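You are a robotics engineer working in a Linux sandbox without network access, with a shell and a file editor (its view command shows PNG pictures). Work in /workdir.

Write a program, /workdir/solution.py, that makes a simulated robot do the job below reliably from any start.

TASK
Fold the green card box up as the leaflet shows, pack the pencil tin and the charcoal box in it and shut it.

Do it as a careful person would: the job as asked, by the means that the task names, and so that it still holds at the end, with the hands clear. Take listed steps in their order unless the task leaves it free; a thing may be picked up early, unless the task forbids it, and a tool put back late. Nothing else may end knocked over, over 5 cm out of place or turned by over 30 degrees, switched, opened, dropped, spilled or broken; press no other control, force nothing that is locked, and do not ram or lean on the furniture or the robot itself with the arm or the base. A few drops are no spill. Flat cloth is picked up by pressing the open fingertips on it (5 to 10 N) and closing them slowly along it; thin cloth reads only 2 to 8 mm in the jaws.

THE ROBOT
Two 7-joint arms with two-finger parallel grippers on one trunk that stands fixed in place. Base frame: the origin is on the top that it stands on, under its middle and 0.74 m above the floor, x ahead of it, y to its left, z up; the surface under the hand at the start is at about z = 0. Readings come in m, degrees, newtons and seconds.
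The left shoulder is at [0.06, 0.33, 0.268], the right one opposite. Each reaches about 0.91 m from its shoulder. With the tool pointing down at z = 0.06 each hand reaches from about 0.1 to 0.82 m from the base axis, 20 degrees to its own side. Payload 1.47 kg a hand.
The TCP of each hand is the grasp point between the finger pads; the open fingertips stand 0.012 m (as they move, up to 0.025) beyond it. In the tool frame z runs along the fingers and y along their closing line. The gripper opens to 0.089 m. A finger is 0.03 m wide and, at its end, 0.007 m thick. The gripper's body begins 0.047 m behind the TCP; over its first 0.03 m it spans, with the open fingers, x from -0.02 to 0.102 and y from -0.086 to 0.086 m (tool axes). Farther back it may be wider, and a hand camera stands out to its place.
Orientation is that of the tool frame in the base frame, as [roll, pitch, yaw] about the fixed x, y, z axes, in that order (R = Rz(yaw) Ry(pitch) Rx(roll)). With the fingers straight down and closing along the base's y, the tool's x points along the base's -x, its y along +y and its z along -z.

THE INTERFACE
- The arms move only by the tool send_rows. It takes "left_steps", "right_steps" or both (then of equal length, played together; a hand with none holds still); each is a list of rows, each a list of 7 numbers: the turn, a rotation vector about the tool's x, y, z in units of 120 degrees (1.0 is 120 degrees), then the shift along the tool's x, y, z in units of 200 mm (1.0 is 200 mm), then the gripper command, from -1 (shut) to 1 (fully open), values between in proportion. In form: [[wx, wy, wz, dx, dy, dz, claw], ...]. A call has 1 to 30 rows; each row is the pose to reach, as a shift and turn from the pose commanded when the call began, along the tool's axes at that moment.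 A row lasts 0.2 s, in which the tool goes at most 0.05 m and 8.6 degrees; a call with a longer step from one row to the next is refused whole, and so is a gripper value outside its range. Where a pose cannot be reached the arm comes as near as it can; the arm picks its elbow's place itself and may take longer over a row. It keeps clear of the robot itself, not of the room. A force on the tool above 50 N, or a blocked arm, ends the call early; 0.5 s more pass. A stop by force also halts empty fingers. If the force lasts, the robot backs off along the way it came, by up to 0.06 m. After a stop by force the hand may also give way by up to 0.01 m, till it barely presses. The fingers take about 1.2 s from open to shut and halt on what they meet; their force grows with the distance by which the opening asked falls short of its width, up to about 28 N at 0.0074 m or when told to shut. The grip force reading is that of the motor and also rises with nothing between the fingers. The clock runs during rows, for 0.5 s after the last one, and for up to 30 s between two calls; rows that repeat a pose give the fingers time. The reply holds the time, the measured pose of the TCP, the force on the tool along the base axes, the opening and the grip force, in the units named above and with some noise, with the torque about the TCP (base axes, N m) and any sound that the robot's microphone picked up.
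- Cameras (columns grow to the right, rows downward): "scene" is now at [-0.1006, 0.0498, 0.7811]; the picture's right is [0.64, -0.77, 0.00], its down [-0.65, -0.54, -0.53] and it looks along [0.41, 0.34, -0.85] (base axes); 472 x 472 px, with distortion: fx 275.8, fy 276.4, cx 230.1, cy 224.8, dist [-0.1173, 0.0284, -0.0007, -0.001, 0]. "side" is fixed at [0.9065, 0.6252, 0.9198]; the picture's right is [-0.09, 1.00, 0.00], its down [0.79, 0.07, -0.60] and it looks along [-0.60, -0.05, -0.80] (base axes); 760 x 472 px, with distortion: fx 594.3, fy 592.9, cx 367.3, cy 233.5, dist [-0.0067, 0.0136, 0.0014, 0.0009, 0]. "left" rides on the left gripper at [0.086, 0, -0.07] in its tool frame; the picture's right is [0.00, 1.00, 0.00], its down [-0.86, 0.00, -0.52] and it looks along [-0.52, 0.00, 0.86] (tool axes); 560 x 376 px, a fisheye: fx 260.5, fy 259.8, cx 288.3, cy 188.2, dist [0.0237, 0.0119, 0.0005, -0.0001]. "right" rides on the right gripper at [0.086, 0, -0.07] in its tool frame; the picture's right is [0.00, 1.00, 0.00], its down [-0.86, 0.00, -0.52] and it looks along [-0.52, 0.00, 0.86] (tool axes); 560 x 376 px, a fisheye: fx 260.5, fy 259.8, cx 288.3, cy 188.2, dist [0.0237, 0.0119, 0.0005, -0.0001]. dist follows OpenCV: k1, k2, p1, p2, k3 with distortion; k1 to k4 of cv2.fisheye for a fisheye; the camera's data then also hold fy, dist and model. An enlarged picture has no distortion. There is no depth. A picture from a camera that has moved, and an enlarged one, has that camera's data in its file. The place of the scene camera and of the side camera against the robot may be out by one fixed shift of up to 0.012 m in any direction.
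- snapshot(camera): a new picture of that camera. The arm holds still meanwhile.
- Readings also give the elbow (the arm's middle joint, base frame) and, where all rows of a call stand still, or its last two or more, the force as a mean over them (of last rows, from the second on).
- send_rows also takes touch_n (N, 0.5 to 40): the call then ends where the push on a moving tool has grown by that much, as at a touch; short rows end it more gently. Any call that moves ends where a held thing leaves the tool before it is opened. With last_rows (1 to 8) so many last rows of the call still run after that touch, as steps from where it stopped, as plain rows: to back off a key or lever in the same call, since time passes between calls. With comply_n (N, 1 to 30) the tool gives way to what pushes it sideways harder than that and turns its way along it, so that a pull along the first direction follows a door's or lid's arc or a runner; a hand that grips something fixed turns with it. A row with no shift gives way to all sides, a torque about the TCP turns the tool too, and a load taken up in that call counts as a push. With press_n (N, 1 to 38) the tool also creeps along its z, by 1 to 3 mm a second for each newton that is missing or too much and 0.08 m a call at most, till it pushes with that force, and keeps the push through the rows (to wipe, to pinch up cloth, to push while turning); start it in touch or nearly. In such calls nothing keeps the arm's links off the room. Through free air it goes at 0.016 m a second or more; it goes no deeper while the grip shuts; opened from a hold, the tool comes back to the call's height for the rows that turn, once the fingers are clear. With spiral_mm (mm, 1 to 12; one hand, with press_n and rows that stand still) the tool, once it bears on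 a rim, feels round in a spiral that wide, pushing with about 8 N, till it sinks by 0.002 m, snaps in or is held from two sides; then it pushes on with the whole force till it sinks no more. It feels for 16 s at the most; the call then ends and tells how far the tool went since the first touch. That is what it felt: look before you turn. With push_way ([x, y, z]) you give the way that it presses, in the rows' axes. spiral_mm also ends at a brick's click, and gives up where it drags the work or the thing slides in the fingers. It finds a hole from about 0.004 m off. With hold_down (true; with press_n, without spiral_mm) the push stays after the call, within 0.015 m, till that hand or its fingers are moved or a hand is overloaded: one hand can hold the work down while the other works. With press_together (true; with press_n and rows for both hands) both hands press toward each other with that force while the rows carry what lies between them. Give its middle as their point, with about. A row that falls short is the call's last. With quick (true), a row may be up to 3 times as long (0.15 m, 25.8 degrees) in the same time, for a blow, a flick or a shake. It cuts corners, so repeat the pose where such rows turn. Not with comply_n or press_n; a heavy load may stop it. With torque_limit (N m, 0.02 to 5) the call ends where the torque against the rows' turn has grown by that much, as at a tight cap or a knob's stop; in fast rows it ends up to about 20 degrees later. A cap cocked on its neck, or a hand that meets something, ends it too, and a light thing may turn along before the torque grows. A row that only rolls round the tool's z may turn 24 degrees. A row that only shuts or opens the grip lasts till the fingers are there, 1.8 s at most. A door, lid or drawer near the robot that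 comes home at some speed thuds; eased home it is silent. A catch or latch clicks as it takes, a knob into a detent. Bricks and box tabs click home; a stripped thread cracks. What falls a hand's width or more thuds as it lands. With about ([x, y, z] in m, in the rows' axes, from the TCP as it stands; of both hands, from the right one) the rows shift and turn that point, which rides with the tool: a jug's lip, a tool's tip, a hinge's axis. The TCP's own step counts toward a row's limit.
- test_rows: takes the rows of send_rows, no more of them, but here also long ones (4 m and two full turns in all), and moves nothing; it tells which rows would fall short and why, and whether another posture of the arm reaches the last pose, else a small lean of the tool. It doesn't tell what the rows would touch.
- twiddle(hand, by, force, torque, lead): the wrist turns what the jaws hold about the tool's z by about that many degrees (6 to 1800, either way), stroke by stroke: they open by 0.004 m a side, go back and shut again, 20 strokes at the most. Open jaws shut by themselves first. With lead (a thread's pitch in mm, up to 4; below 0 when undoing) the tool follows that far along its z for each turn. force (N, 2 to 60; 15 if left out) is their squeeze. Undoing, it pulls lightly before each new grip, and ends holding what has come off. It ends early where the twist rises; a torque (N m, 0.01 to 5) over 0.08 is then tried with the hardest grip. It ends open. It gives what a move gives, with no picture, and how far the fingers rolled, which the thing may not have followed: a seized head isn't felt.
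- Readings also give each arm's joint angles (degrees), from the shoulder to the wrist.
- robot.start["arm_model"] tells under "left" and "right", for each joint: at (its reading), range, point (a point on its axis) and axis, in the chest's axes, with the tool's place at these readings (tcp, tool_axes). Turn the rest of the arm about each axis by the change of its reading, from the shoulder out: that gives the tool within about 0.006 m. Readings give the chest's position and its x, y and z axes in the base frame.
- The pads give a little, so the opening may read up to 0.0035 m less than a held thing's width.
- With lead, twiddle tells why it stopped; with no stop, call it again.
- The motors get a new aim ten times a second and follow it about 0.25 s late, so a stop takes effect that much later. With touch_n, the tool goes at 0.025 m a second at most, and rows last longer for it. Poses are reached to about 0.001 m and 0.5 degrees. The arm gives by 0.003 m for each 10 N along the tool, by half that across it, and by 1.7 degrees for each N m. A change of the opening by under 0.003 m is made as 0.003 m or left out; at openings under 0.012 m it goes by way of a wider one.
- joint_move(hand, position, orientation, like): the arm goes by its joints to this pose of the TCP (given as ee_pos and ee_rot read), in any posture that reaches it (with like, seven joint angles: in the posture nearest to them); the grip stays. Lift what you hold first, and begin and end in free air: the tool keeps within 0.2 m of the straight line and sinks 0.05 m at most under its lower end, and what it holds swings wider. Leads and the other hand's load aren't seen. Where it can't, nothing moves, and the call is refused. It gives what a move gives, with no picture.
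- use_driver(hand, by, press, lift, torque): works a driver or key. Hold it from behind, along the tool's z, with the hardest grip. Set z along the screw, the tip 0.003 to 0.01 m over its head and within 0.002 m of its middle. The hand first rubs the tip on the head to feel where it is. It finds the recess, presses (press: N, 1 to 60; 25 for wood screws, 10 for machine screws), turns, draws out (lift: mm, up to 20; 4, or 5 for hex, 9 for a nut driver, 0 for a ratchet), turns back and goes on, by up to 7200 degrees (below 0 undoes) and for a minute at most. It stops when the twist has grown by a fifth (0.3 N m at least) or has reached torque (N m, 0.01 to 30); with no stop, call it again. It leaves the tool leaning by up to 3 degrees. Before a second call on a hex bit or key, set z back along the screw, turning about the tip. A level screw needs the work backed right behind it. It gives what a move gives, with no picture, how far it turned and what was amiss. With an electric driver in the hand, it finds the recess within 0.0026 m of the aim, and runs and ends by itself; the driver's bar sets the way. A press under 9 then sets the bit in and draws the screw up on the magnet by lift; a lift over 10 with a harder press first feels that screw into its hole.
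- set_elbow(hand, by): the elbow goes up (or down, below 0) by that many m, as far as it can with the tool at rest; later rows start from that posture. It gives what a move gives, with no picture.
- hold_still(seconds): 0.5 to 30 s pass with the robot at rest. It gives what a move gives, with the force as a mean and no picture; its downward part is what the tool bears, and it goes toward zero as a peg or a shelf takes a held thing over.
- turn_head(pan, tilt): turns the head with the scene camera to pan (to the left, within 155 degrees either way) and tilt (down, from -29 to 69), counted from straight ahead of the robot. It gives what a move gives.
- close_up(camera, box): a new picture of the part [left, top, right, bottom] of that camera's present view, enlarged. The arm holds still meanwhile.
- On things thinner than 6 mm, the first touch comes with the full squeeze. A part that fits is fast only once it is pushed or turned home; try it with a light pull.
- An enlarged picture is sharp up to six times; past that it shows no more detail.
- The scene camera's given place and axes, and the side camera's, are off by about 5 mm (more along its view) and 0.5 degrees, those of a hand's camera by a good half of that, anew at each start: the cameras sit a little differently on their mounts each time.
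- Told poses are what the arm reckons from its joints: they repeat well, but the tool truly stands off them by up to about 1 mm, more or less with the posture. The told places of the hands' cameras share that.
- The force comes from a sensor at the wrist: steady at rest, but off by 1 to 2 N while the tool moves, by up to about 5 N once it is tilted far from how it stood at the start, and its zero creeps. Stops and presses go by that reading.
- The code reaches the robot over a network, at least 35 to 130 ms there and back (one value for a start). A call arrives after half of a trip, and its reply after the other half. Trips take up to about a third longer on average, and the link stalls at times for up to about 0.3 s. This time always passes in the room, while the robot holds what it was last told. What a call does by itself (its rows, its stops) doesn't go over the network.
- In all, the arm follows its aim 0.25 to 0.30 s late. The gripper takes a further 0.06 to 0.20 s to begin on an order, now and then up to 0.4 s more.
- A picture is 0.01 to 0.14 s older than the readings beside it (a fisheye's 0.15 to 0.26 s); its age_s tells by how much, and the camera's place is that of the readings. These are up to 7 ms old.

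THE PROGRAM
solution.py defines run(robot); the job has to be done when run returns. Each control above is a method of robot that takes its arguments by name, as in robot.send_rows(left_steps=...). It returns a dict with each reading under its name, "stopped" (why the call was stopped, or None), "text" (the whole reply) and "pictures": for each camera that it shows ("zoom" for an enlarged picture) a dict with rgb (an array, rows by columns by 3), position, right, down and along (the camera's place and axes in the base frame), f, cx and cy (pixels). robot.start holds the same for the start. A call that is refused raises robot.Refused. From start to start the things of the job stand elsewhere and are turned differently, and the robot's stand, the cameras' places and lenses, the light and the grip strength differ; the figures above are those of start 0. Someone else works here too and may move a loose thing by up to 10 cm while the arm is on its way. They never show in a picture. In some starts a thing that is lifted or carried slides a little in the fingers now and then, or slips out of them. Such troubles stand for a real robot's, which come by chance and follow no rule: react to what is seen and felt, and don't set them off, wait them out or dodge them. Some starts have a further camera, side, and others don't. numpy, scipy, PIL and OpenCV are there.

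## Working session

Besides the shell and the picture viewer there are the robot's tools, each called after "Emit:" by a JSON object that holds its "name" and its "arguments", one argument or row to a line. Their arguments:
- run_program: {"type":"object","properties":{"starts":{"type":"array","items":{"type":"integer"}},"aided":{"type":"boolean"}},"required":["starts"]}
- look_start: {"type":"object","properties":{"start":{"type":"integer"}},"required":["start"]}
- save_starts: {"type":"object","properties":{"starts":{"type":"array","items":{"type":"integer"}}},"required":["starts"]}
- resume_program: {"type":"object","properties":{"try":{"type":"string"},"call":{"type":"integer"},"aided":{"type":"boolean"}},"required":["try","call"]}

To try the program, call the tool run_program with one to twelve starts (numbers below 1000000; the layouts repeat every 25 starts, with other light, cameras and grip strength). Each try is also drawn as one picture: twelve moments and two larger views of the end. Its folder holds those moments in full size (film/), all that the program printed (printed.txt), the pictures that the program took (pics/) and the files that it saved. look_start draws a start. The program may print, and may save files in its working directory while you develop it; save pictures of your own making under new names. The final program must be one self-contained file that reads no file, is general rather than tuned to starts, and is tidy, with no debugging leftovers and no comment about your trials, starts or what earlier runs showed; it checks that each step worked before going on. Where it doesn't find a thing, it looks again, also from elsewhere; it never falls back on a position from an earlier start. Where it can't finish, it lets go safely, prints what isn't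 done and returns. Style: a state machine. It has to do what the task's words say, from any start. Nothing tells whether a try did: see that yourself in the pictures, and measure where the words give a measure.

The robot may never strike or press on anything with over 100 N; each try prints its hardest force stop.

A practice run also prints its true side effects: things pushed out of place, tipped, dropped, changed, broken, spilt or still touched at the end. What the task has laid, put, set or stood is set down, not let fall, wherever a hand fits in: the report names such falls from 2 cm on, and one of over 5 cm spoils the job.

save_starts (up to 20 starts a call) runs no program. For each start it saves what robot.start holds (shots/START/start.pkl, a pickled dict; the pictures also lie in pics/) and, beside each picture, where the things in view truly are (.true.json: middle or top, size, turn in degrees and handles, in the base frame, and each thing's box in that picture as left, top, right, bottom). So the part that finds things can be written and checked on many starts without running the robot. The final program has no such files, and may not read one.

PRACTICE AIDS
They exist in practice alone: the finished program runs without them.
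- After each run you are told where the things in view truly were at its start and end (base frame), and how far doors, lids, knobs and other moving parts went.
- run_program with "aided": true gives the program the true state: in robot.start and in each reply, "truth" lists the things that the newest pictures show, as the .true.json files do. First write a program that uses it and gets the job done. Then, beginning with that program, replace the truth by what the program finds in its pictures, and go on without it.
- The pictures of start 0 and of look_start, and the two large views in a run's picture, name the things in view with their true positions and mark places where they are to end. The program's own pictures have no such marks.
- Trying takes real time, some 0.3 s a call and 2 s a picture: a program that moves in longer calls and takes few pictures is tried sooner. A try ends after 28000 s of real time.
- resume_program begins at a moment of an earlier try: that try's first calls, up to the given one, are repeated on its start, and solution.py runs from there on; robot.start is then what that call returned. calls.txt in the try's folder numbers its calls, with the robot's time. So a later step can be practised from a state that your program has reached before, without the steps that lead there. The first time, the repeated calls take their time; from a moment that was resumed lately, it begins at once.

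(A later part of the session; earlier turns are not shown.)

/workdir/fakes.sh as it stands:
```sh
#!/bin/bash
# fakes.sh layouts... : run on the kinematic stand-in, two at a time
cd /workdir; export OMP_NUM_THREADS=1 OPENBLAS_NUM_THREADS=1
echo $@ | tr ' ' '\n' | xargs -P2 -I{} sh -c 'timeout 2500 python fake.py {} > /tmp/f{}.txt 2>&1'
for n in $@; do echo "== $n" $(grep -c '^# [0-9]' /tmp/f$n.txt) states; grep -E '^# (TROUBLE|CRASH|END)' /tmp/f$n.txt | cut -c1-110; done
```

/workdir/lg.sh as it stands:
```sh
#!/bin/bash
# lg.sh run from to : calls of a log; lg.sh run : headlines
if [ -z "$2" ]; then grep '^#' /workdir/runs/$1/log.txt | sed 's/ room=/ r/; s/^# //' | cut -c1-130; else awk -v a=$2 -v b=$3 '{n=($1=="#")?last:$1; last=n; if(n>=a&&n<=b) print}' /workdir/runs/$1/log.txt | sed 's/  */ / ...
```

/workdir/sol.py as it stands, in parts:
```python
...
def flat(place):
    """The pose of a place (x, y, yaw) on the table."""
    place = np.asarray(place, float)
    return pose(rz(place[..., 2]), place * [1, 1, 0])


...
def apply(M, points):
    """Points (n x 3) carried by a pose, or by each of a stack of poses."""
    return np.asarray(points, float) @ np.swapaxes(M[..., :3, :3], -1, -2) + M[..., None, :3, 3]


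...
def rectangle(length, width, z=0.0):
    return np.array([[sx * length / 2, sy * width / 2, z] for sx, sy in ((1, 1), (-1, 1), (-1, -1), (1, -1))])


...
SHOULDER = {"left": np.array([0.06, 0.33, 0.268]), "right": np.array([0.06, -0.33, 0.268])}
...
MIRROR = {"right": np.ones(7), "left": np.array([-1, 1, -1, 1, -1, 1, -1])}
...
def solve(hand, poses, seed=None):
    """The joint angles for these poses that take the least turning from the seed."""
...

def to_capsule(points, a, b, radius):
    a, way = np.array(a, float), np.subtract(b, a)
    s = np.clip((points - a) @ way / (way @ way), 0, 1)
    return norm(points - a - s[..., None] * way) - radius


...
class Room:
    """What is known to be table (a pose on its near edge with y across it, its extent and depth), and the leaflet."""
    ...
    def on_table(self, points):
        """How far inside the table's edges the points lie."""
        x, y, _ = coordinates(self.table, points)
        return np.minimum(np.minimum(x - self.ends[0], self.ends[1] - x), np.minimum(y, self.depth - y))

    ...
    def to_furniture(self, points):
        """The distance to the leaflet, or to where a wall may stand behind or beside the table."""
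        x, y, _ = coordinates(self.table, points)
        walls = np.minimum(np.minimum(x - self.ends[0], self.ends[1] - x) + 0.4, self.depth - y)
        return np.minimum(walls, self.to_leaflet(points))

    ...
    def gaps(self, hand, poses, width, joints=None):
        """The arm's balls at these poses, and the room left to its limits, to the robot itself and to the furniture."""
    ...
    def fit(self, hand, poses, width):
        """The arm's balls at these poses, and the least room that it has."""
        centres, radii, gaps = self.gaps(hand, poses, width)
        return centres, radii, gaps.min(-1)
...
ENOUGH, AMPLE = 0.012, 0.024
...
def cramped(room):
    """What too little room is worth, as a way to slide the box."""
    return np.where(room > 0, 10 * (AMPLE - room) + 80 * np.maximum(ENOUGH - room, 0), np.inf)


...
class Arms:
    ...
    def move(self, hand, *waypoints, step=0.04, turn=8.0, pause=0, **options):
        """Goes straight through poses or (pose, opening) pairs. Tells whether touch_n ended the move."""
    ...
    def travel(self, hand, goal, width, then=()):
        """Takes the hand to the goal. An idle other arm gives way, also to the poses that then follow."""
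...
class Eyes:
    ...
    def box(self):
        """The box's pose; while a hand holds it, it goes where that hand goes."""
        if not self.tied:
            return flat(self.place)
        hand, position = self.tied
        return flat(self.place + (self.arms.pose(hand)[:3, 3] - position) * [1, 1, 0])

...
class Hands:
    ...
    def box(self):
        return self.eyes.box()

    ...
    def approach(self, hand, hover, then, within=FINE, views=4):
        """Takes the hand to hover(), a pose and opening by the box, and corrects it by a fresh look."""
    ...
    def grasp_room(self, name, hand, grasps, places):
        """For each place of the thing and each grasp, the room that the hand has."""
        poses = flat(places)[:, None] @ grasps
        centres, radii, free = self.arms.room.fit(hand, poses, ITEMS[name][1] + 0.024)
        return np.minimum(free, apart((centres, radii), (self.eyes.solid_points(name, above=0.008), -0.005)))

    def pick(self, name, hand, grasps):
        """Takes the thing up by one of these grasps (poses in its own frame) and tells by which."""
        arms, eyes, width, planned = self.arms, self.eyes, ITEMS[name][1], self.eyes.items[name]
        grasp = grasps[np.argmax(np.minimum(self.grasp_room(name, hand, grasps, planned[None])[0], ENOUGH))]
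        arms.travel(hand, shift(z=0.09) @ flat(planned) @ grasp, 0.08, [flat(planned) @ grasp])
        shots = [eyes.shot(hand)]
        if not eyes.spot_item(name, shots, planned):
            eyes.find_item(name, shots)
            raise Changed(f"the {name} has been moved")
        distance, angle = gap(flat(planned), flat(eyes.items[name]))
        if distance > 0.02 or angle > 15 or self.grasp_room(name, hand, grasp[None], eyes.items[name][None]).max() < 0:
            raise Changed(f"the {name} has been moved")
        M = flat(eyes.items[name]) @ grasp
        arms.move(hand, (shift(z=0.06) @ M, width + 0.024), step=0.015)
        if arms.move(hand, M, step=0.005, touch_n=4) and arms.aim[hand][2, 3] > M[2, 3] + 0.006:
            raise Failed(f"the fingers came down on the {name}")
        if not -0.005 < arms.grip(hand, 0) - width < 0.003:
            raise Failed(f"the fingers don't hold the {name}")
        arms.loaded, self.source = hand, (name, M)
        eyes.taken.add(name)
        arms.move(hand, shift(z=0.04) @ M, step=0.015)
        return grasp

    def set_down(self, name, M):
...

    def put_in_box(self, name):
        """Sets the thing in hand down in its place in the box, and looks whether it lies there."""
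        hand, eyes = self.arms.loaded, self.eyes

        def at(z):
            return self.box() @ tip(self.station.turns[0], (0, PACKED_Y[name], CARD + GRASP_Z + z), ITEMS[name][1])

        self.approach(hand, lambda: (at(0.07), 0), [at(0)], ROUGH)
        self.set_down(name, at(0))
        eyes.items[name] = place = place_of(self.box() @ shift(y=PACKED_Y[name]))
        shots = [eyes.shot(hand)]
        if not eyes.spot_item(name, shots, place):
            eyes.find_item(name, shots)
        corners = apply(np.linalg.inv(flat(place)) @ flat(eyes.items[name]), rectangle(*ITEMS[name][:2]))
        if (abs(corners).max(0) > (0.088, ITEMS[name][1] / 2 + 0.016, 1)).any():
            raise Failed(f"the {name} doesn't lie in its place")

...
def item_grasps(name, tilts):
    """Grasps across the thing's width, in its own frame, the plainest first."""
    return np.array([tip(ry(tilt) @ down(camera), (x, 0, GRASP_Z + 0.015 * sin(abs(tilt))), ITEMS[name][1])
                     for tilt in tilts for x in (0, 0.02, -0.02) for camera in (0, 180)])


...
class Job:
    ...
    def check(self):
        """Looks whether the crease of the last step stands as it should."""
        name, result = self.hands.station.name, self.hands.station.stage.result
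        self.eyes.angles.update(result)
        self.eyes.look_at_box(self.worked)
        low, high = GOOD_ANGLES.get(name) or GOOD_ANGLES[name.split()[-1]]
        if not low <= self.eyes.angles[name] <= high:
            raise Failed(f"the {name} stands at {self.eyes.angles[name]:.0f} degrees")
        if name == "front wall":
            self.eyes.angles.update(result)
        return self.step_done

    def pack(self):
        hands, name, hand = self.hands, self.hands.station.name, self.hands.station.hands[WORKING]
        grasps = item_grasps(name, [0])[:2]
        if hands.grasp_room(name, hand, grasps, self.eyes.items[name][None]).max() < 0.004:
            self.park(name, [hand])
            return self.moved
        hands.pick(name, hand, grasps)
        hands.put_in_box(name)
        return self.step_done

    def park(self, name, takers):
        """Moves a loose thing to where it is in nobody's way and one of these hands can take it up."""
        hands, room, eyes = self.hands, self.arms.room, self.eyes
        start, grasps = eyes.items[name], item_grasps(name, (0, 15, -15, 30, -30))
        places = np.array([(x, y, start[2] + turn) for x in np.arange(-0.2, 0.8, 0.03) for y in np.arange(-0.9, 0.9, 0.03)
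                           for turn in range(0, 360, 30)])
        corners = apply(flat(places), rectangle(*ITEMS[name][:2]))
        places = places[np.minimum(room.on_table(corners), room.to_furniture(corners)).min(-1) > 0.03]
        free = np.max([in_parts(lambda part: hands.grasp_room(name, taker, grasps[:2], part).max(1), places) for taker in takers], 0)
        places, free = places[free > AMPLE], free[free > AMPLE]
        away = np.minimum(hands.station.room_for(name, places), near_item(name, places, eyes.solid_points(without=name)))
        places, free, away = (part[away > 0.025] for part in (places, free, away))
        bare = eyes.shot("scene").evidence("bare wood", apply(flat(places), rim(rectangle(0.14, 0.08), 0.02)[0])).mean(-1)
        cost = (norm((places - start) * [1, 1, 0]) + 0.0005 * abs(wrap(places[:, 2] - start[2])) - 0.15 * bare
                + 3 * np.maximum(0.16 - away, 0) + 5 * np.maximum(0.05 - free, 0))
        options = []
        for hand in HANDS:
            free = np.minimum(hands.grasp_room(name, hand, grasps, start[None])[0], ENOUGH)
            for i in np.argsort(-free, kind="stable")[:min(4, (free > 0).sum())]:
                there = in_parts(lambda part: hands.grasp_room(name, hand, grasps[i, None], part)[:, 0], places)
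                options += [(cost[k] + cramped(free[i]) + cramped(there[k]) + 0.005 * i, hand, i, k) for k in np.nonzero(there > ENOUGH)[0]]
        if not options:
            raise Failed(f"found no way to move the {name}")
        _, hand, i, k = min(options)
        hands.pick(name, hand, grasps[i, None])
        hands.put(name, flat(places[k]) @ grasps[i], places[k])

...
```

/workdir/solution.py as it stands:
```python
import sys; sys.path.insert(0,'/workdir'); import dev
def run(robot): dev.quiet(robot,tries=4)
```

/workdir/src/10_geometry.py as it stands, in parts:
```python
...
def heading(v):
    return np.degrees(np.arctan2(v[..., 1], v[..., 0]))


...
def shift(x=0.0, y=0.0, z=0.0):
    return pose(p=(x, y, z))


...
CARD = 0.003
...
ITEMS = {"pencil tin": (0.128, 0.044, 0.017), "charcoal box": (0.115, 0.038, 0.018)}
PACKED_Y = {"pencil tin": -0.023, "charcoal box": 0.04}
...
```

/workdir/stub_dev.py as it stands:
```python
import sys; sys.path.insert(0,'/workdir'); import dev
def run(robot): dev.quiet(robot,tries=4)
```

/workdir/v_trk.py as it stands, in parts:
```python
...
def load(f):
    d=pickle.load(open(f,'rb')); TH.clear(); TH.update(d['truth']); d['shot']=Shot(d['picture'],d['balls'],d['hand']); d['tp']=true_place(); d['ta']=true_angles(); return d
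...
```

View /workdir/runs/072_start13/film.png

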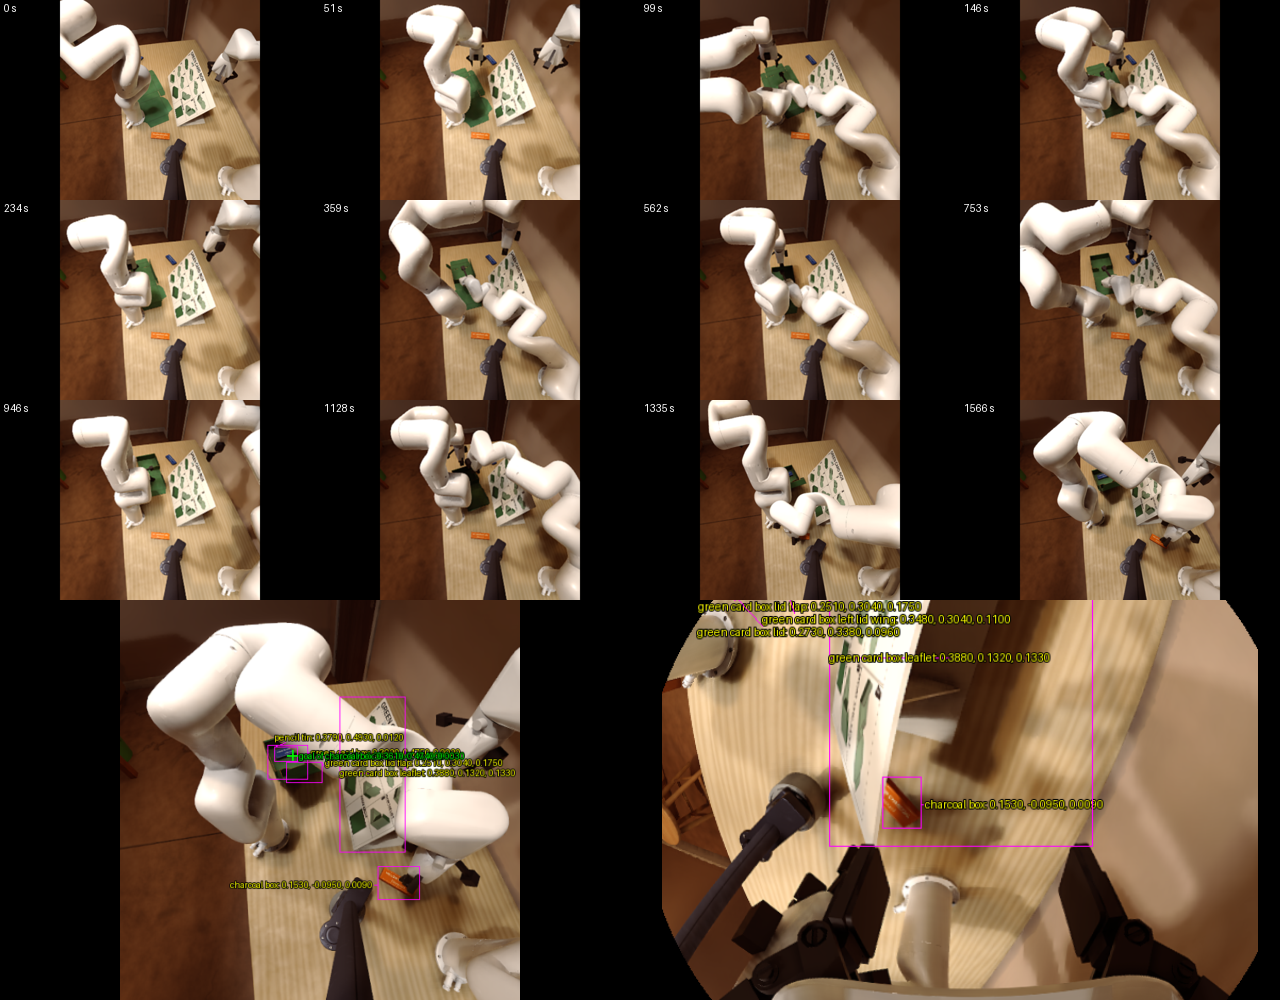

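```bash
cd /workdir; export OMP_NUM_THREADS=1 OPENBLAS_NUM_THREADS=1; cat > /tmp/t1.py <<'E'
import sys; sys.path.insert(0,'/workdir'); from fk import *
job=load('runs/072_start13/job_623.pkl'); a=job.arms; n='charcoal box'
P=job.eyes.items[n]
for h in HANDS:
  for tilt in (0,8,-8,15,-15,30,-30):
    G=item_grasps(n,[tilt]); poses=flat(P)@G
    print(h,tilt,np.round(a.room.gaps(h,poses,0.064)[2]*1000).astype(int).clip(-99,99).tolist())
M=(flat(P)@item_grasps(n,[0]))[:2]; print(solve('left',M).round())
# where can left take / right put
print('     '+''.join(f'{int(abs(y*10))%10}' if round(y*100)%10==0 else ' ' for y in np.arange(.7,-.4,-.02)))
for x in np.arange(.6,-.25,-.03):
    s=''
    for y in np.arange(.7,-.4,-.02):
        pl_=np.array([(x,y,t) for t in range(0,180,30)]); c=apply(flat(pl_),rectangle(*ITEMS[n][:2]))
        ok=np.minimum(a.room.on_table(c),a.room.to_furniture(c)).min(-1)>.03
        L=job.hands.grasp_room(n,'left',item_grasps(n,[0])[:2],pl_).max(1); R=job.hands.grasp_room(n,'right',item_grasps(n,(0,15,-15,30,-30))[::3],pl_).max(1)
        b=np.minimum(L,R)[ok].max(initial=-1)
        s+=' ' if not ok.any() else '#' if b>.024 else '+' if b>.012 else '-' if b>0 else 'l' if L[ok].max()>0.012 else 'r' if R[ok].max()>.012 else '.'
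    print(f'{x:5.2f}'+s)
E
python /tmp/t1.py
```

```text
left 0 [[-3, 23, 93], [-3, -4, 80], [-19, 8, 99], [-19, 6, 92], [14, 8, 77], [14, -8, 70]]
left 8 [[-33, -6, 96], [-33, -6, 94], [-48, -20, 99], [-48, -20, 99], [-17, 9, 79], [-17, -4, 79]]
left -8 [[9, 12, 92], [30, -6, 69], [13, 27, 99], [13, 0, 79], [5, 1, 76], [37, -5, 62]]
left 15 [[-55, -29, 98], [-55, -29, 98], [-69, -41, 99], [-69, -41, 99], [-41, -16, 82], [-41, -16, 82]]
left -15 [[-3, 3, 91], [42, -3, 62], [1, 16, 99], [36, 0, 70], [-6, -6, 75], [50, -5, 57]]
left 30 [[-81, -66, 99], [-81, -66, 99], [-82, -65, 99], [-82, -65, 99], [-70, -57, 86], [-70, -57, 86]]
left -30 [[-18, -15, 70], [69, -15, 52], [-16, -4, 80], [61, -4, 55], [-18, -23, 62], [76, -23, 53]]
right 0 [[99, 7, 93], [15, -4, 80], [99, 12, 99], [13, 6, 92], [99, 6, 77], [18, -8, 70]]
right 8 [[92, 23, 96], [6, 5, 94], [92, 16, 99], [4, 16, 99], [92, 16, 79], [7, -4, 79]]
right -8 [[90, -1, 92], [31, -6, 69], [89, -2, 99], [27, -2, 79], [94, 1, 76], [37, -5, 62]]
right 15 [[99, 12, 98], [0, 12, 98], [99, 3, 99], [-1, 3, 99], [99, 20, 82], [1, 4, 82]]
right -15 [[88, -2, 91], [54, -3, 62], [96, -7, 99], [47, -7, 70], [85, -6, 75], [65, -5, 57]]
right 30 [[99, -15, 99], [-6, -15, 99], [99, -17, 99], [-6, -17, 99], [99, -10, 86], [-5, -10, 86]]
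right -30 [[75, -15, 40], [-3, -15, 40], [81, -4, 46], [3, -4, 46], [71, -23, 31], [-11, -23, 31]]
[[-94. -26.  -0. 181.  -0.  25. 147.]
 [-94. -26.  -0. 181.  -0.  25. -33.]]
     7    5    4    3    2    1    0    0    1    2    3    
 0.60        lllllllllll..         .-.                      
 0.57       lllllllllll.            ..-.                    
 0.54     llllllllllll.               .-.                   
 0.51    llllllllllll..                .--.                 
 0.48  lllllll....lll..                 .-+.                
 0.45 lllllll....ll...                    -+-.              
 0.42lllllll.....l.ll.                     .-+.             
 0.39llllll...lllll....                     .-+-.           
 0.36 llllll..lllll-....                     .r+#.          
 0.33   llll..lllll.......                   ..r+#-.        
 0.30    ....l.............                  ..r-##-.       
 0.27      ..l.ll..........r                  .rr-##+-.     
 0.24       l.ll...........rr                .rrr-####-.    
 0.21         ll..........rrrrr              .rr-+#####+-.  
 0.18          ...........rrrrrr           .-++++###+-rrrr. 
 0.15            .........rrrrrrr        .-+#######-rrrr....
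 0.12             ..........rrrrrr-+--....r-+###+#+rrr......
 0.09               .........rrrrr-+rr.....rr++##+-rr.......
 0.06                .........rrrrr-rr.......r-+#+rrr...... 
 0.03                  .......rrrr--r.........r-++-rr....   
-0.00                   ......rrrr-r..........rr---rrr..    
-0.03                     ....rrrr-r.........rrrrrrrrr      
-0.06                      ..r.rr+-.........rrrrrrrrr       
-0.09                        ..-++-l.......rrrrrrrr         
-0.12                         --+++ll.rrrrrrrrrrrr          
-0.15                           ---+----rrrrrrrr            
-0.18                            --++##+--rrrrr             
-0.21                              +#####++--               
-0.24                               +#####+-                
```

```bash
cd /workdir; ./lg.sh 072_start13 684 728 135; ./lg.sh 072_start13 773 783 135; cat runs/072_start13/printed.txt | tail -5
```

```text
 684 t=1396 set_down<put:1894 r tip=[-161.9 623.9 76.3] F=[-1.4 -1. 0.] w=79.9 
# 684 t=1396 pack [charcoal box] v0 by left room=24 at (364,473,147.0)
 685 t=1405 give_way<make_room:902 r tip=[-188.9 586.2 164.8] F=[-1.3 -1.3 0.1] w=79.6 
 686 t=1407 give_way<make_room:902 r tip=[-200.1 564.9 213.2] F=[-1.3 -1. 0.2] w=79.9 
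 687 t=1408 give_way<make_room:902 r tip=[-255. 482.9 314.1] F=[-0.8 -1. 0.2] w=79.9 
 688 t=1409 give_way<make_room:902 r tip=[-266.7 447.2 314.] F=[-0.4 -0.9 0.1] w=79.9 
 689 t=1412 travel<pick:922 l tip=[-29.8 -115.1 208.1] F=[-0.9 -0.4 -1.2] w=80.2 
 690 t=1414 travel<pick:922 l tip=[-154.9 74.9 237.1] F=[-1. -0.7 -1.2] w=80.2 
 691 t=1416 travel<pick:922 l tip=[-157.6 273.4 265.9] F=[-0.9 -0.8 -1.5] w=80.2 el=72 
 692 t=1418 travel<pick:922 l tip=[-45.4 431.2 299.5] F=[-1.2 -0.8 -1.1] w=80.2 el=161 
 693 t=1419 travel<pick:922 l tip=[20.3 462.9 313.8] F=[-1. -0.9 -1.4] w=80.2 el=201 
 694 t=1420 set_ travel<pick:922 !!left hand out of reach, approa row 1
 695 t=1421 set_ travel<pick:922 !!left hand out of reach, approa row 1
 696 t=1425 travel<pick:922 l tip=[-133. 593.2 125.5] F=[-0.8 -0.9 -1.2] w=80.2 
 697 t=1426 travel<pick:922 l tip=[-152.7 608.4 102.6] F=[-1.1 -0.8 -0.9] w=80.2 
 698 t=1426 snap pick<pack:1862 
 698 item c (165,-127,448.4) ERR (4,5,0.4) z=9 tilt=0
 699 t=1428 pick<pack:1870 l tip=[-160.5 611.2 67.1] F=[-1.3 -1.1 -1.4] w=61.9 
 700 t=1431 pick<pack:1871 l tip=[-160.2 610.4 16.7] F=[-0.6 -1. -1.5] w=61.9 
# TROUBLE at 700 in pack: the fingers came down on the charcoal box
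 701 t=1432 let_go<recover:2101 l tip=[-160.8 611.1 99.8] F=[-0.7 -0.9 -1.6] w=61.9 
 702 t=1433 let_go<recover:2101 r tip=[-266.4 447.3 313.9] F=[-0.3 -0.9 0.4] w=79.9 
 703 t=1436 travel<view:922 l tip=[-57.3 535.3 173.] F=[-1.4 -0.7 -1.3] w=61.9 
 704 t=1438 travel<view:922 l tip=[-24.1 457.3 309.5] F=[-0.9 -0.8 -1.5] w=61.9 
 705 t=1438 set_ travel<view:922 !!left hand out of reach, approa row 1
 706 t=1440 travel<view:922 l tip=[-70.9 283.3 258.] F=[-1. -0.7 -1.1] w=61.9 el=128 
 707 t=1441 travel<view:922 l tip=[-58. 227.7 241.8] F=[-0.7 -0.7 -1.2] w=61.9 el=160 
 708 t=1443 set_ travel<view:922 !!left hand out of reach, approa row 1
 709 t=1444 set_ travel<view:922 !!left hand out of reach, approa row 1
 710 t=1445 travel<view:922 l tip=[-91.6 85.5 216.7] F=[-0.8 -1. -1.5] w=61.9 el=54 
 711 t=1446 set_ travel<view:922 !!left hand out of reach, approa row 1
 712 t=1448 travel<view:922 l tip=[-70.1 15.9 117.1] F=[-0.6 -1. -1.1] w=61.9 
 713 t=1449 set_ travel<view:922 !!left hand out of reach, approa row 1
 714 t=1450 hold travel<view:922 l tip=[-70.3 16.1 117.5] F=[-0.8 -1. -1.1] w=61.9 
 715 t=1451 travel<view:922 l tip=[-69.3 16.6 119.5] F=[-1.1 -0.9 -1.3] w=61.9 
 716 t=1451 snap view<look_at_box:1362 
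 716 trk l (364,475,146.8) n=137 f=0.67 sd=0.5,0.16 0s
 716 ERR (-1,-1,-0.1) L+6 c(-28,59,-1.6)
# 716 t=1451 pack [charcoal box] v0 by left room=24 at (364,475,146.8)
 717 t=1454 travel<pick:922 l tip=[-115.6 206.4 294.] F=[-0.7 -1.2 -1.6] w=79.9 
 718 t=1455 travel<pick:922 l tip=[-113.3 228.3 315.5] F=[-1.1 -0.9 -1.5] w=79.9 
 719 t=1457 travel<pick:922 l tip=[-65.4 421.8 316.] F=[-0.9 -1.2 -1.6] w=79.9 el=53 
 720 t=1458 travel<pick:922 l tip=[-22.9 470.4 315.7] F=[-1.2 -0.9 -1.9] w=79.9 el=76 
 721 t=1460 set_ travel<pick:922 !!left hand out of reach, approa row 1
 722 t=1461 travel<pick:922 l tip=[-3.7 505.4 294.6] F=[-0.6 -1.2 -1.5] w=79.9 
 723 t=1462 set_ travel<pick:922 !!left hand out of reach, approa row 1
 724 t=1464 travel<pick:922 l tip=[-164.9 612.7 104.3] F=[-0.9 -0.8 -2.] w=79.9 
 725 t=1465 hold travel<pick:922 l tip=[-164.9 613. 104.8] F=[-0.8 -0.9 -1.6] w=79.9 
 726 t=1466 travel<pick:922 l tip=[-164. 612.6 102.4] F=[-1. -1.1 -1.8] w=79.9 
 727 t=1466 snap pick<pack:1862 
 727 item c (112,-157,452.0) ERR (2,6,2.0) z=9 tilt=0
# TROUBLE at 727 in pack: the charcoal box has been moved
 728 t=1467 let_go<recover:2101 l tip=[-164.3 612.5 104.6] F=[-1.1 -1.2 -1.4] w=79.9 
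 773 t=1546 set_down<put:1894 l tip=[-265. 657.5 72.1] F=[-0.7 -1.2 -1.5] w=79.6 
# 773 t=1546 pack [charcoal box] v0 by left room=24 at (366,474,146.2)
 774 t=1547 travel<pick:922 l tip=[-276.3 673.8 102.1] F=[-0.6 -1.3 -1.7] w=79.6 
 775 t=1547 snap pick<pack:1862 
 775 item c (223,-235,455.6) ERR (-1,3,3.6) z=9 tilt=0
 776 t=1548 pick<pack:1870 l tip=[-276.2 668.9 68.2] F=[-0.6 -1. -1.6] w=62.6 
 777 t=1551 pick<pack:1871 l tip=[-276.3 668.5 8.3] F=[-0.7 -1.2 -1.6] w=62.6 
 778 t=1554 pick<pack:1873 l tip=[-276.4 668.6 4.8] F=[-0.4 -1. -1.2] w=37.7 
 779 t=1555 pick<pack:1877 l tip=[-276. 668.5 44.7] F=[-0.8 -0.9 -2.1] w=37.7 
 780 t=1559 travel<approach:922 l tip=[-121.1 577.8 182.1] F=[-0.6 -1. -1.8] w=16.7 !!heard thud STOP row 15 (left hand): the held thin
# TROUBLE at 780 in pack: the left arm was stopped: stopped in row 15 (left hand): the held thing left the tool; the commanded pose is 
 781 t=1560 unload<let_go:1931 l tip=[-121.2 577.9 182.8] F=[-0.8 -0.6 -1.6] w=0.0 
 782 t=1564 unload<let_go:1932 l tip=[-121.1 577.9 191.3] F=[-0.7 -0.9 -1.5] w=79.6 
 783 t=1564 snap unload<let_go:1933 
 783 item c (157,-98,90.0) ERR (3,4,-2.0) z=9 tilt=0
# TROUBLE at 658 in pack: the right arm finds no clear way
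# TROUBLE at 700 in pack: the fingers came down on the charcoal box
# TROUBLE at 727 in pack: the charcoal box has been moved
# TROUBLE at 780 in pack: the left arm was stopped: stopped in row 15 (left hand): the held thing left the tool; the commanded pose is now the measured one
# END missing ['charcoal box', 'lid'] t=1566 calls=785 wall=1894 cpu=276
```

```bash
cd /workdir; export OMP_NUM_THREADS=1 OPENBLAS_NUM_THREADS=1; cat > /tmp/e.py <<'E'
import sys; sys.path.insert(0,'/workdir'); from ed import *
cut(20,'''        """The arm's balls at these poses, and the least room that it has."""''',None,'''        """The arm's balls at these poses, and the least room that it has. An elbow that has to swing far out counts as cramped."""
        joints = solve(hand, poses)
        centres, radii, gaps = self.gaps(hand, poses, width, joints)
        return centres, radii, np.minimum(gaps.min(-1), 0.001 * (45 - abs(joints[..., 2])) - self.caution)
''')
cut(70,'''        grasps = item_grasps(name, [0])[:2]''','''        return self.step_done

    def park''','''        grasps = item_grasps(name, (0, 8, -8))
        packed = np.array([shift(y=PACKED_Y[name], z=CARD) @ flat((0, 0, turn)) @ grasps for turn in (0, 180)])
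        there = self.arms.room.fit(hand, hands.box() @ packed, 0.06)[2]
        free = np.minimum(np.minimum(hands.grasp_room(name, hand, grasps, self.eyes.items[name][None])[0], there.max(0)), ENOUGH)
        i = np.argmax(free)
        if free[i] < 0.004:
            self.park(name, [hand])
            return self.moved
        hands.pick(name, hand, grasps[i])
        hands.put_in_box(name, packed[np.argmax(there[:, i]), i])
''')
sub(70,'hands.pick(name, hand, grasps[i, None])','hands.pick(name, hand, grasps[i])')
sub(70,'''                options += [(cost[k] + cramped(free[i])''','''                options += [(cost[k] + detour[k] + cramped(free[i])''')
sub(70,'''            free = np.minimum(hands.grasp_room(name, hand, grasps, start[None])[0], ENOUGH)
''','''            free = np.minimum(hands.grasp_room(name, hand, grasps, start[None])[0], ENOUGH)
            detour = 0.6 * (behind_mast(hand, places) != behind_mast(hand, start))
''')
sub(70,'item_grasps(name, (0, 15, -15, 30, -30))','item_grasps(name, (0, 8, -8, 15, -15, 30, -30))')
cut(60,'    def pick(self, name, hand, grasps):','        arms.travel(hand, shift(z=0.09)','''    def pick(self, name, hand, grasp):
        """Takes the thing up by this grasp, a pose in its own frame."""
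        arms, eyes, width, planned = self.arms, self.eyes, ITEMS[name][1], self.eyes.items[name]
''')
sub(60,'''        arms.move(hand, shift(z=0.04) @ M, step=0.015)
        return grasp
''','''        arms.move(hand, shift(z=0.04) @ M, step=0.015)
''')
cut(60,'    def put_in_box(self, name):','        self.approach(hand, lambda: (at(0.07), 0)','''    def put_in_box(self, name, M):
        """Sets the thing in hand down in the box, where M is the hand's pose, and looks whether it lies in its place."""
        hand, eyes = self.arms.loaded, self.eyes

        def at(z):
            return shift(z=z) @ self.box() @ M

''')
sub(20,'''def to_capsule(''','''def behind_mast(hand, points):
    """Whether that arm has to pass between the mast and its own column to get to these points."""
    return MIRROR[hand][0] * heading(points - SHOULDER[hand]) > 105


def to_capsule(''')
E
python /tmp/e.py; ./build.sh; grep -n "def tip\b" -A8 src/10_geometry.py; grep -n "def heading" -A3 src/10_geometry.py; grep -n "def locate" -A22 src/50_shot.py; nohup ./fakes.sh 13 1 8 10 > /tmp/fakes.txt 2>&1 &
```

```text
213:def tip(R, point, width=0.0, finger=0, x=0.0):
214-    """The hand's pose with its fingertips' middle (or the pad's end of finger +1 or -1) at the point."""
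215-    return pose(R, np.asarray(point, float) - R @ tip_offset(width, finger, x))
216-
217-
218-def tip_offset(width, finger=0, x=0.0):
219-    return np.array([x, finger * width / 2, np.sqrt(0.055 ** 2 - (width / 2 - 0.0089) ** 2) - 0.0297])
46:def heading(v):
47-    return np.degrees(np.arctan2(v[..., 1], v[..., 0]))
48-
49-
111:def locate(shots, thing, shape, places, step, count=1):
112-    """The places, refined from the best of these, at which a thing suits the pictures best; each with its score."""
113-    def scores(part):
114-        return sum(likeness(shot, thing, shape, part) for shot in shots)
115-
116-    found, rough = [], in_parts(scores, places, 300)
117-    for _ in range(count):
118-        best = places[np.argmax(rough)]
119-        rough[(norm((places - best) * [1, 1, 0]) < 3 * step[0]) & (abs(wrap(places[:, 2] - best[2])) < 3 * step[1])] = -np.inf
120-        for scale in (0.5, 0.25, 0.12):
121-            around = grid(best, np.multiply(step, 2 * scale), np.multiply(step, scale))
122-            fine = scores(around)
123-            best = around[fine >= fine.max() - 1e-6].mean(0)
124-        found.append((best, fine.max()))
125-    return sorted(found, key=lambda entry: -entry[1])
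126-
```

```bash
cd /workdir; ls pics | head; ls runs/00*/ | head -40
```

```text
runs/003_start7/:
calls.txt
film
film.png
pics
printed.txt
solution.py

runs/004_start10/:
calls.txt
film
film.png
pics
printed.txt
solution.py

runs/005_start10/:
calls.txt
film
film.png
pics
printed.txt
solution.py

runs/006_start10/:
calls.txt
film
film.png
pics
printed.txt
solution.py

runs/007_start10/:
calls.txt
film
film.png
pics
printed.txt
solution.py
```

```bash
sleep 420; cat /tmp/fakes.txt; for n in 13 1 8 10; do echo == $n; grep -E '^# (TROUBLE|CRASH|END)' /tmp/f$n.txt | cut -c1-120; done
```

```text
== 13 21 states
# END missing [] t=686 calls=463 wall=37 cpu=37
== 1 31 states
# END missing [] t=990 calls=689 wall=308 cpu=306
== 8 21 states
# END missing [] t=664 calls=467 wall=60 cpu=59
== 10 18 states
# END missing [] t=559 calls=395 wall=64 cpu=63
== 13
# END missing [] t=686 calls=463 wall=37 cpu=37
== 1
# END missing [] t=990 calls=689 wall=308 cpu=306
== 8
# END missing [] t=664 calls=467 wall=60 cpu=59
== 10
# END missing [] t=559 calls=395 wall=64 cpu=63
```

```bash
cd /workdir; timeout 570 ./fakes.sh 0 2 7 6 9 11 12 14 15 16 17 18 19 20 21 22 24 28
```

```text
== 0 21 states
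# END missing [] t=670 calls=453 wall=30 cpu=29
== 2 20 states
# END missing [] t=616 calls=439 wall=41 cpu=40
== 7 21 states
# END missing [] t=698 calls=477 wall=38 cpu=37
== 6 20 states
# END missing [] t=650 calls=465 wall=55 cpu=54
== 9 21 states
# END missing [] t=683 calls=486 wall=82 cpu=81
== 11 20 states
# END missing [] t=632 calls=434 wall=41 cpu=41
== 12 22 states
# END missing [] t=701 calls=487 wall=82 cpu=81
== 14 24 states
# END missing [] t=775 calls=542 wall=113 cpu=111
== 15 21 states
# END missing [] t=676 calls=459 wall=62 cpu=61
== 16 21 states
# END missing [] t=657 calls=459 wall=46 cpu=45
== 17 23 states
# END missing [] t=756 calls=528 wall=79 cpu=78
== 18 20 states
# END missing [] t=617 calls=447 wall=37 cpu=36
== 19 22 states
# END missing [] t=685 calls=473 wall=44 cpu=43
== 20 20 states
# END missing [] t=627 calls=434 wall=71 cpu=70
== 21 20 states
# END missing [] t=666 calls=464 wall=75 cpu=74
== 22 17 states
# END missing [] t=526 calls=370 wall=30 cpu=30
== 24 20 states
# END missing [] t=675 calls=470 wall=57 cpu=57
== 28 23 states
# END missing [] t=755 calls=514 wall=49 cpu=49
```

```bash
cd /workdir; sed -i 's/dev.quiet(robot,tries=4)/dev.quiet(robot)/' stub_dev.py; cp stub_dev.py solution.py; sed -i "s/print('\\\\n'.join(L\[-5:\]))/print('\\\\n'.join(x[:120] for x in L[-4:]))/" dev.py; tail -2 dev.py
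```

```text
    L=[l.strip() for l in open('log.txt') if l.startswith(('# TROUBLE','# END','# CRASH'))]
    print('\n'.join(x[:120] for x in L[-4:]))
```

Emit:
{"name": "run_program", "arguments": {
  "starts": [108,110,113,106,109,111,112,114,115,116,117,118],
  "aided": true
}}

```text
start 108: the program ran to its end; ended at 1049 s after 553 calls; force stops 0; side effects: none; picture: runs/073_start108/film.png
truly, at the start (base frame, m): green card box middle [0.249, 0.457, 0.002], turned 113.0 degrees; pencil tin middle [0.496, 0.642, 0.009], turned 113.0 degrees; green card box inside top [0.248, 0.456, 0.003], turned 113.0 degrees; charcoal box middle [0.016, 0.183, 0.009], turned -19.0 degrees; green card box leaflet middle [0.467, 0.089, 0.133], turned -123.0 degrees; green card box right back ear middle [0.109, 0.517, 0.002], turned to 0.0 degrees (shut 90.0, open 0.0); green card box right side middle [0.206, 0.559, 0.002], turned to -0.0 degrees (shut 90.0, open 0.0); green card box left side middle [0.293, 0.355, 0.002], turned to -0.0 degrees (shut 90.0, open 0.0); green card box left front ear middle [0.392, 0.397, 0.002], turned to -0.0 degrees (shut 90.0, open 0.0); green card box right lid wing middle [0.016, 0.467, 0.002], turned to 0.0 degrees (shut 90.0, open 0.0); green card box right front ear middle [0.305, 0.601, 0.002], turned to -0.0 degrees (shut 90.0, open 0.0); green card box left back ear middle [0.196, 0.313, 0.002], turned to 0.0 degrees (shut 90.0, open 0.0)
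truly, at the end (base frame, m): green card box middle [0.446, 0.448, 0.002], turned 143.0 degrees; pencil tin middle [0.462, 0.468, 0.012], turned 144.0 degrees; green card box inside top [0.445, 0.447, 0.003], turned 143.0 degrees; charcoal box middle [0.421, 0.417, 0.012], turned -37.0 degrees; green card box wall top middle [0.493, 0.511, 0.051], turned to 84.0 degrees (shut 90.0, open 0.0); green card box lid middle [0.442, 0.443, 0.048], turned to 94.5 degrees (shut 90.0, open 0.0); green card box front wall middle [0.495, 0.514, 0.026], turned to 89.4 degrees (shut 90.0, open 0.0); green card box inner wall middle [0.49, 0.508, 0.027], turned to 95.1 degrees (shut 90.0, open 0.0); green card box lid flap middle [0.488, 0.505, 0.025], turned to 85.3 degrees (shut 90.0, open 0.0); green card box left front ear middle [0.538, 0.477, 0.026], turned to 89.6 degrees (shut 90.0, open 0.0); green card box right front ear middle [0.447, 0.545, 0.026], turned to 89.6 degrees (shut 90.0, open 0.0); green card box back wall middle [0.396, 0.382, 0.026], turned to 87.7 degrees (shut 90.0, open 0.0); green card box left back ear middle [0.447, 0.351, 0.026], turned to 91.1 degrees (shut 90.0, open 0.0); green card box right back ear middle [0.352, 0.421, 0.026], turned to 90.8 degrees (shut 90.0, open 0.0); green card box left lid wing middle [0.508, 0.396, 0.029], turned to 91.9 degrees (shut 90.0, open 0.0); green card box right lid wing middle [0.378, 0.493, 0.029], turned to 91.4 degrees (shut 90.0, open 0.0)
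truly, parts that move: green card box right back ear turns from 90 (shut) to 0 (open) degrees: 0 at the start, -27.9 to 158.6 on the way, 90.8 at the end; green card box right side turns from 90 (shut) to 0 (open) degrees: -0 at the start, -0 to 146.6 on the way, 89.3 at the end; green card box left side turns from 90 (shut) to 0 (open) degrees: -0 at the start, -0 to 153.3 on the way, 90.4 at the end; green card box left front ear turns from 90 (shut) to 0 (open) degrees: -0 at the start, -53.1 to 157 on the way, 89.6 at the end; green card box right lid wing turns from 90 (shut) to 0 (open) degrees: 0 at the start, 0 to 153.9 on the way, 91.4 at the end; green card box right front ear turns from 90 (shut) to 0 (open) degrees: -0 at the start, -27.9 to 155.3 on the way, 89.6 at the end; green card box left back ear turns from 90 (shut) to 0 (open) degrees: 0 at the start, -53 to 157.7 on the way, 91.1 at the end; green card box front wall turns from 90 (shut) to 0 (open) degrees: -0 at the start, -0 to 90.6 on the way, 89.4 at the end
# END missing [] t=1049 calls=553 wall=1668 cpu=108

start 110: the program ran to its end; ended at 916 s after 469 calls; force stops 0; side effects: none; picture: runs/073_start110/film.png
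truly, at the start (base frame, m): green card box middle [0.368, 0.472, 0.002], turned 168.0 degrees; pencil tin middle [0.614, 0.692, 0.009], turned -17.0 degrees; green card box inside top [0.368, 0.47, 0.003], turned 168.0 degrees; charcoal box middle [0.121, 0.204, 0.009], turned -1.0 degrees; green card box right front ear middle [0.282, 0.6, 0.002], turned to -0.0 degrees (shut 90.0, open 0.0); green card box lid flap middle [0.303, 0.175, 0.002], turned to 0.0 degrees (shut 90.0, open 0.0); green card box right side middle [0.259, 0.495, 0.002], turned to 0.0 degrees (shut 90.0, open 0.0); green card box inner wall middle [0.402, 0.629, 0.002], turned to 0.0 degrees (shut 90.0, open 0.0); green card box wall top middle [0.397, 0.603, 0.002], turned to -0.0 degrees (shut 90.0, open 0.0); green card box front wall middle [0.391, 0.575, 0.002], turned to -0.0 degrees (shut 90.0, open 0.0); green card box left lid wing middle [0.422, 0.244, 0.002], turned to 0.0 degrees (shut 90.0, open 0.0); green card box lid middle [0.324, 0.269, 0.002], turned to 0.0 degrees (shut 90.0, open 0.0); green card box right lid wing middle [0.224, 0.287, 0.002], turned to 0.0 degrees (shut 90.0, open 0.0); green card box right back ear middle [0.237, 0.392, 0.002], turned to 0.0 degrees (shut 90.0, open 0.0); green card box left back ear middle [0.454, 0.345, 0.002], turned to 0.0 degrees (shut 90.0, open 0.0); green card box leaflet middle [0.694, 0.276, 0.133], turned -121.0 degrees
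truly, at the end (base frame, m): green card box middle [0.431, 0.465, 0.002], turned 167.0 degrees; pencil tin middle [0.432, 0.49, 0.012], turned 167.0 degrees; green card box inside top [0.43, 0.464, 0.003], turned 167.0 degrees; charcoal box middle [0.42, 0.426, 0.012], turned -13.0 degrees; green card box wall top middle [0.449, 0.542, 0.051], turned to 82.1 degrees (shut 90.0, open 0.0); green card box lid middle [0.429, 0.459, 0.047], turned to 93.9 degrees (shut 90.0, open 0.0); green card box front wall middle [0.449, 0.545, 0.026], turned to 89.5 degrees (shut 90.0, open 0.0); green card box inner wall middle [0.448, 0.538, 0.027], turned to 97.0 degrees (shut 90.0, open 0.0); green card box lid flap middle [0.447, 0.534, 0.024], turned to 86.0 degrees (shut 90.0, open 0.0); green card box right front ear middle [0.393, 0.555, 0.026], turned to 89.6 degrees (shut 90.0, open 0.0); green card box left front ear middle [0.505, 0.529, 0.026], turned to 89.6 degrees (shut 90.0, open 0.0); green card box back wall middle [0.412, 0.385, 0.026], turned to 88.6 degrees (shut 90.0, open 0.0); green card box right back ear middle [0.356, 0.403, 0.026], turned to 91.5 degrees (shut 90.0, open 0.0); green card box left back ear middle [0.471, 0.375, 0.026], turned to 89.5 degrees (shut 90.0, open 0.0); green card box right lid wing middle [0.35, 0.48, 0.028], turned to 91.4 degrees (shut 90.0, open 0.0); green card box left lid wing middle [0.509, 0.443, 0.028], turned to 92.4 degrees (shut 90.0, open 0.0)
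truly, parts that move: green card box right front ear turns from 90 (shut) to 0 (open) degrees: -0 at the start, -28.3 to 155.7 on the way, 89.6 at the end; green card box lid flap turns from 90 (shut) to 0 (open) degrees: 0 at the start, 0 to 114.6 on the way, 86 at the end; green card box right side turns from 90 (shut) to 0 (open) degrees: 0 at the start, 0 to 146.9 on the way, 89.6 at the end; green card box inner wall turns from 90 (shut) to 0 (open) degrees: 0 at the start, 0 to 109.7 on the way, 97 at the end; green card box wall top turns from 90 (shut) to 0 (open) degrees: -0 at the start, -0 to 97.8 on the way, 82.1 at the end; green card box front wall turns from 90 (shut) to 0 (open) degrees: -0 at the start, -0.1 to 90.6 on the way, 89.5 at the end; green card box left lid wing turns from 90 (shut) to 0 (open) degrees: 0 at the start, 0 to 155.7 on the way, 92.4 at the end; green card box lid turns from 90 (shut) to 0 (open) degrees: 0 at the start, -0.8 to 93.9 on the way, 93.9 at the end
# END missing [] t=916 calls=469 wall=1551 cpu=98

start 113: the program ran to its end; ended at 885 s after 509 calls; force stops 0; side effects: none; picture: runs/073_start113/film.png
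truly, at the start (base frame, m): green card box middle [0.289, 0.44, 0.002], turned 147.0 degrees; pencil tin middle [0.483, 0.658, 0.009], turned -178.0 degrees; green card box inside top [0.288, 0.439, 0.003], turned 147.0 degrees; charcoal box middle [0.049, 0.122, 0.009], turned -61.0 degrees; green card box leaflet middle [0.382, 0.127, 0.133], turned -140.0 degrees; green card box right front ear middle [0.254, 0.591, 0.002], turned to -0.0 degrees (shut 90.0, open 0.0); green card box left lid wing middle [0.261, 0.209, 0.002], turned to 0.0 degrees (shut 90.0, open 0.0); green card box right side middle [0.196, 0.5, 0.002], turned to 0.0 degrees (shut 90.0, open 0.0); green card box left back ear middle [0.326, 0.292, 0.002], turned to 0.0 degrees (shut 90.0, open 0.0); green card box lid flap middle [0.126, 0.185, 0.002], turned to 0.0 degrees (shut 90.0, open 0.0); green card box lid middle [0.178, 0.266, 0.002], turned to 0.0 degrees (shut 90.0, open 0.0); green card box right back ear middle [0.139, 0.411, 0.002], turned to 0.0 degrees (shut 90.0, open 0.0); green card box wall top middle [0.362, 0.553, 0.002], turned to -0.0 degrees (shut 90.0, open 0.0); green card box front wall middle [0.347, 0.53, 0.002], turned to -0.0 degrees (shut 90.0, open 0.0); green card box inner wall middle [0.376, 0.577, 0.002], turned to 0.0 degrees (shut 90.0, open 0.0); green card box left side middle [0.383, 0.381, 0.002], turned to 0.0 degrees (shut 90.0, open 0.0)
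truly, at the end (base frame, m): green card box middle [0.458, 0.6, 0.002], turned 139.0 degrees; pencil tin middle [0.7, 0.42, 0.009], turned 150.0 degrees; green card box inside top [0.457, 0.599, 0.003], turned 139.0 degrees; charcoal box middle [0.049, 0.122, 0.009], turned -61.0 degrees; green card box lid flap middle [0.261, 0.369, 0.002], turned to 0.4 degrees (shut 90.0, open 0.0); green card box lid middle [0.324, 0.443, 0.002], turned to 0.0 degrees (shut 90.0, open 0.0); green card box right lid wing middle [0.246, 0.505, 0.009], turned to 22.8 degrees (shut 90.0, open 0.0); green card box left lid wing middle [0.398, 0.375, 0.002], turned to 0.2 degrees (shut 90.0, open 0.0); green card box back wall middle [0.389, 0.52, 0.002], turned to -0.0 degrees (shut 90.0, open 0.0); green card box right back ear middle [0.362, 0.578, 0.026], turned to 86.9 degrees (shut 90.0, open 0.0); green card box left back ear middle [0.452, 0.503, 0.026], turned to 90.5 degrees (shut 90.0, open 0.0); green card box leaflet middle [0.382, 0.127, 0.133], turned -140.0 degrees; green card box right side middle [0.392, 0.657, 0.026], turned to 89.7 degrees (shut 90.0, open 0.0); green card box left side middle [0.524, 0.544, 0.026], turned to 89.8 degrees (shut 90.0, open 0.0); green card box wall top middle [0.509, 0.66, 0.051], turned to 82.3 degrees (shut 90.0, open 0.0); green card box inner wall middle [0.507, 0.657, 0.027], turned to 96.8 degrees (shut 90.0, open 0.0)
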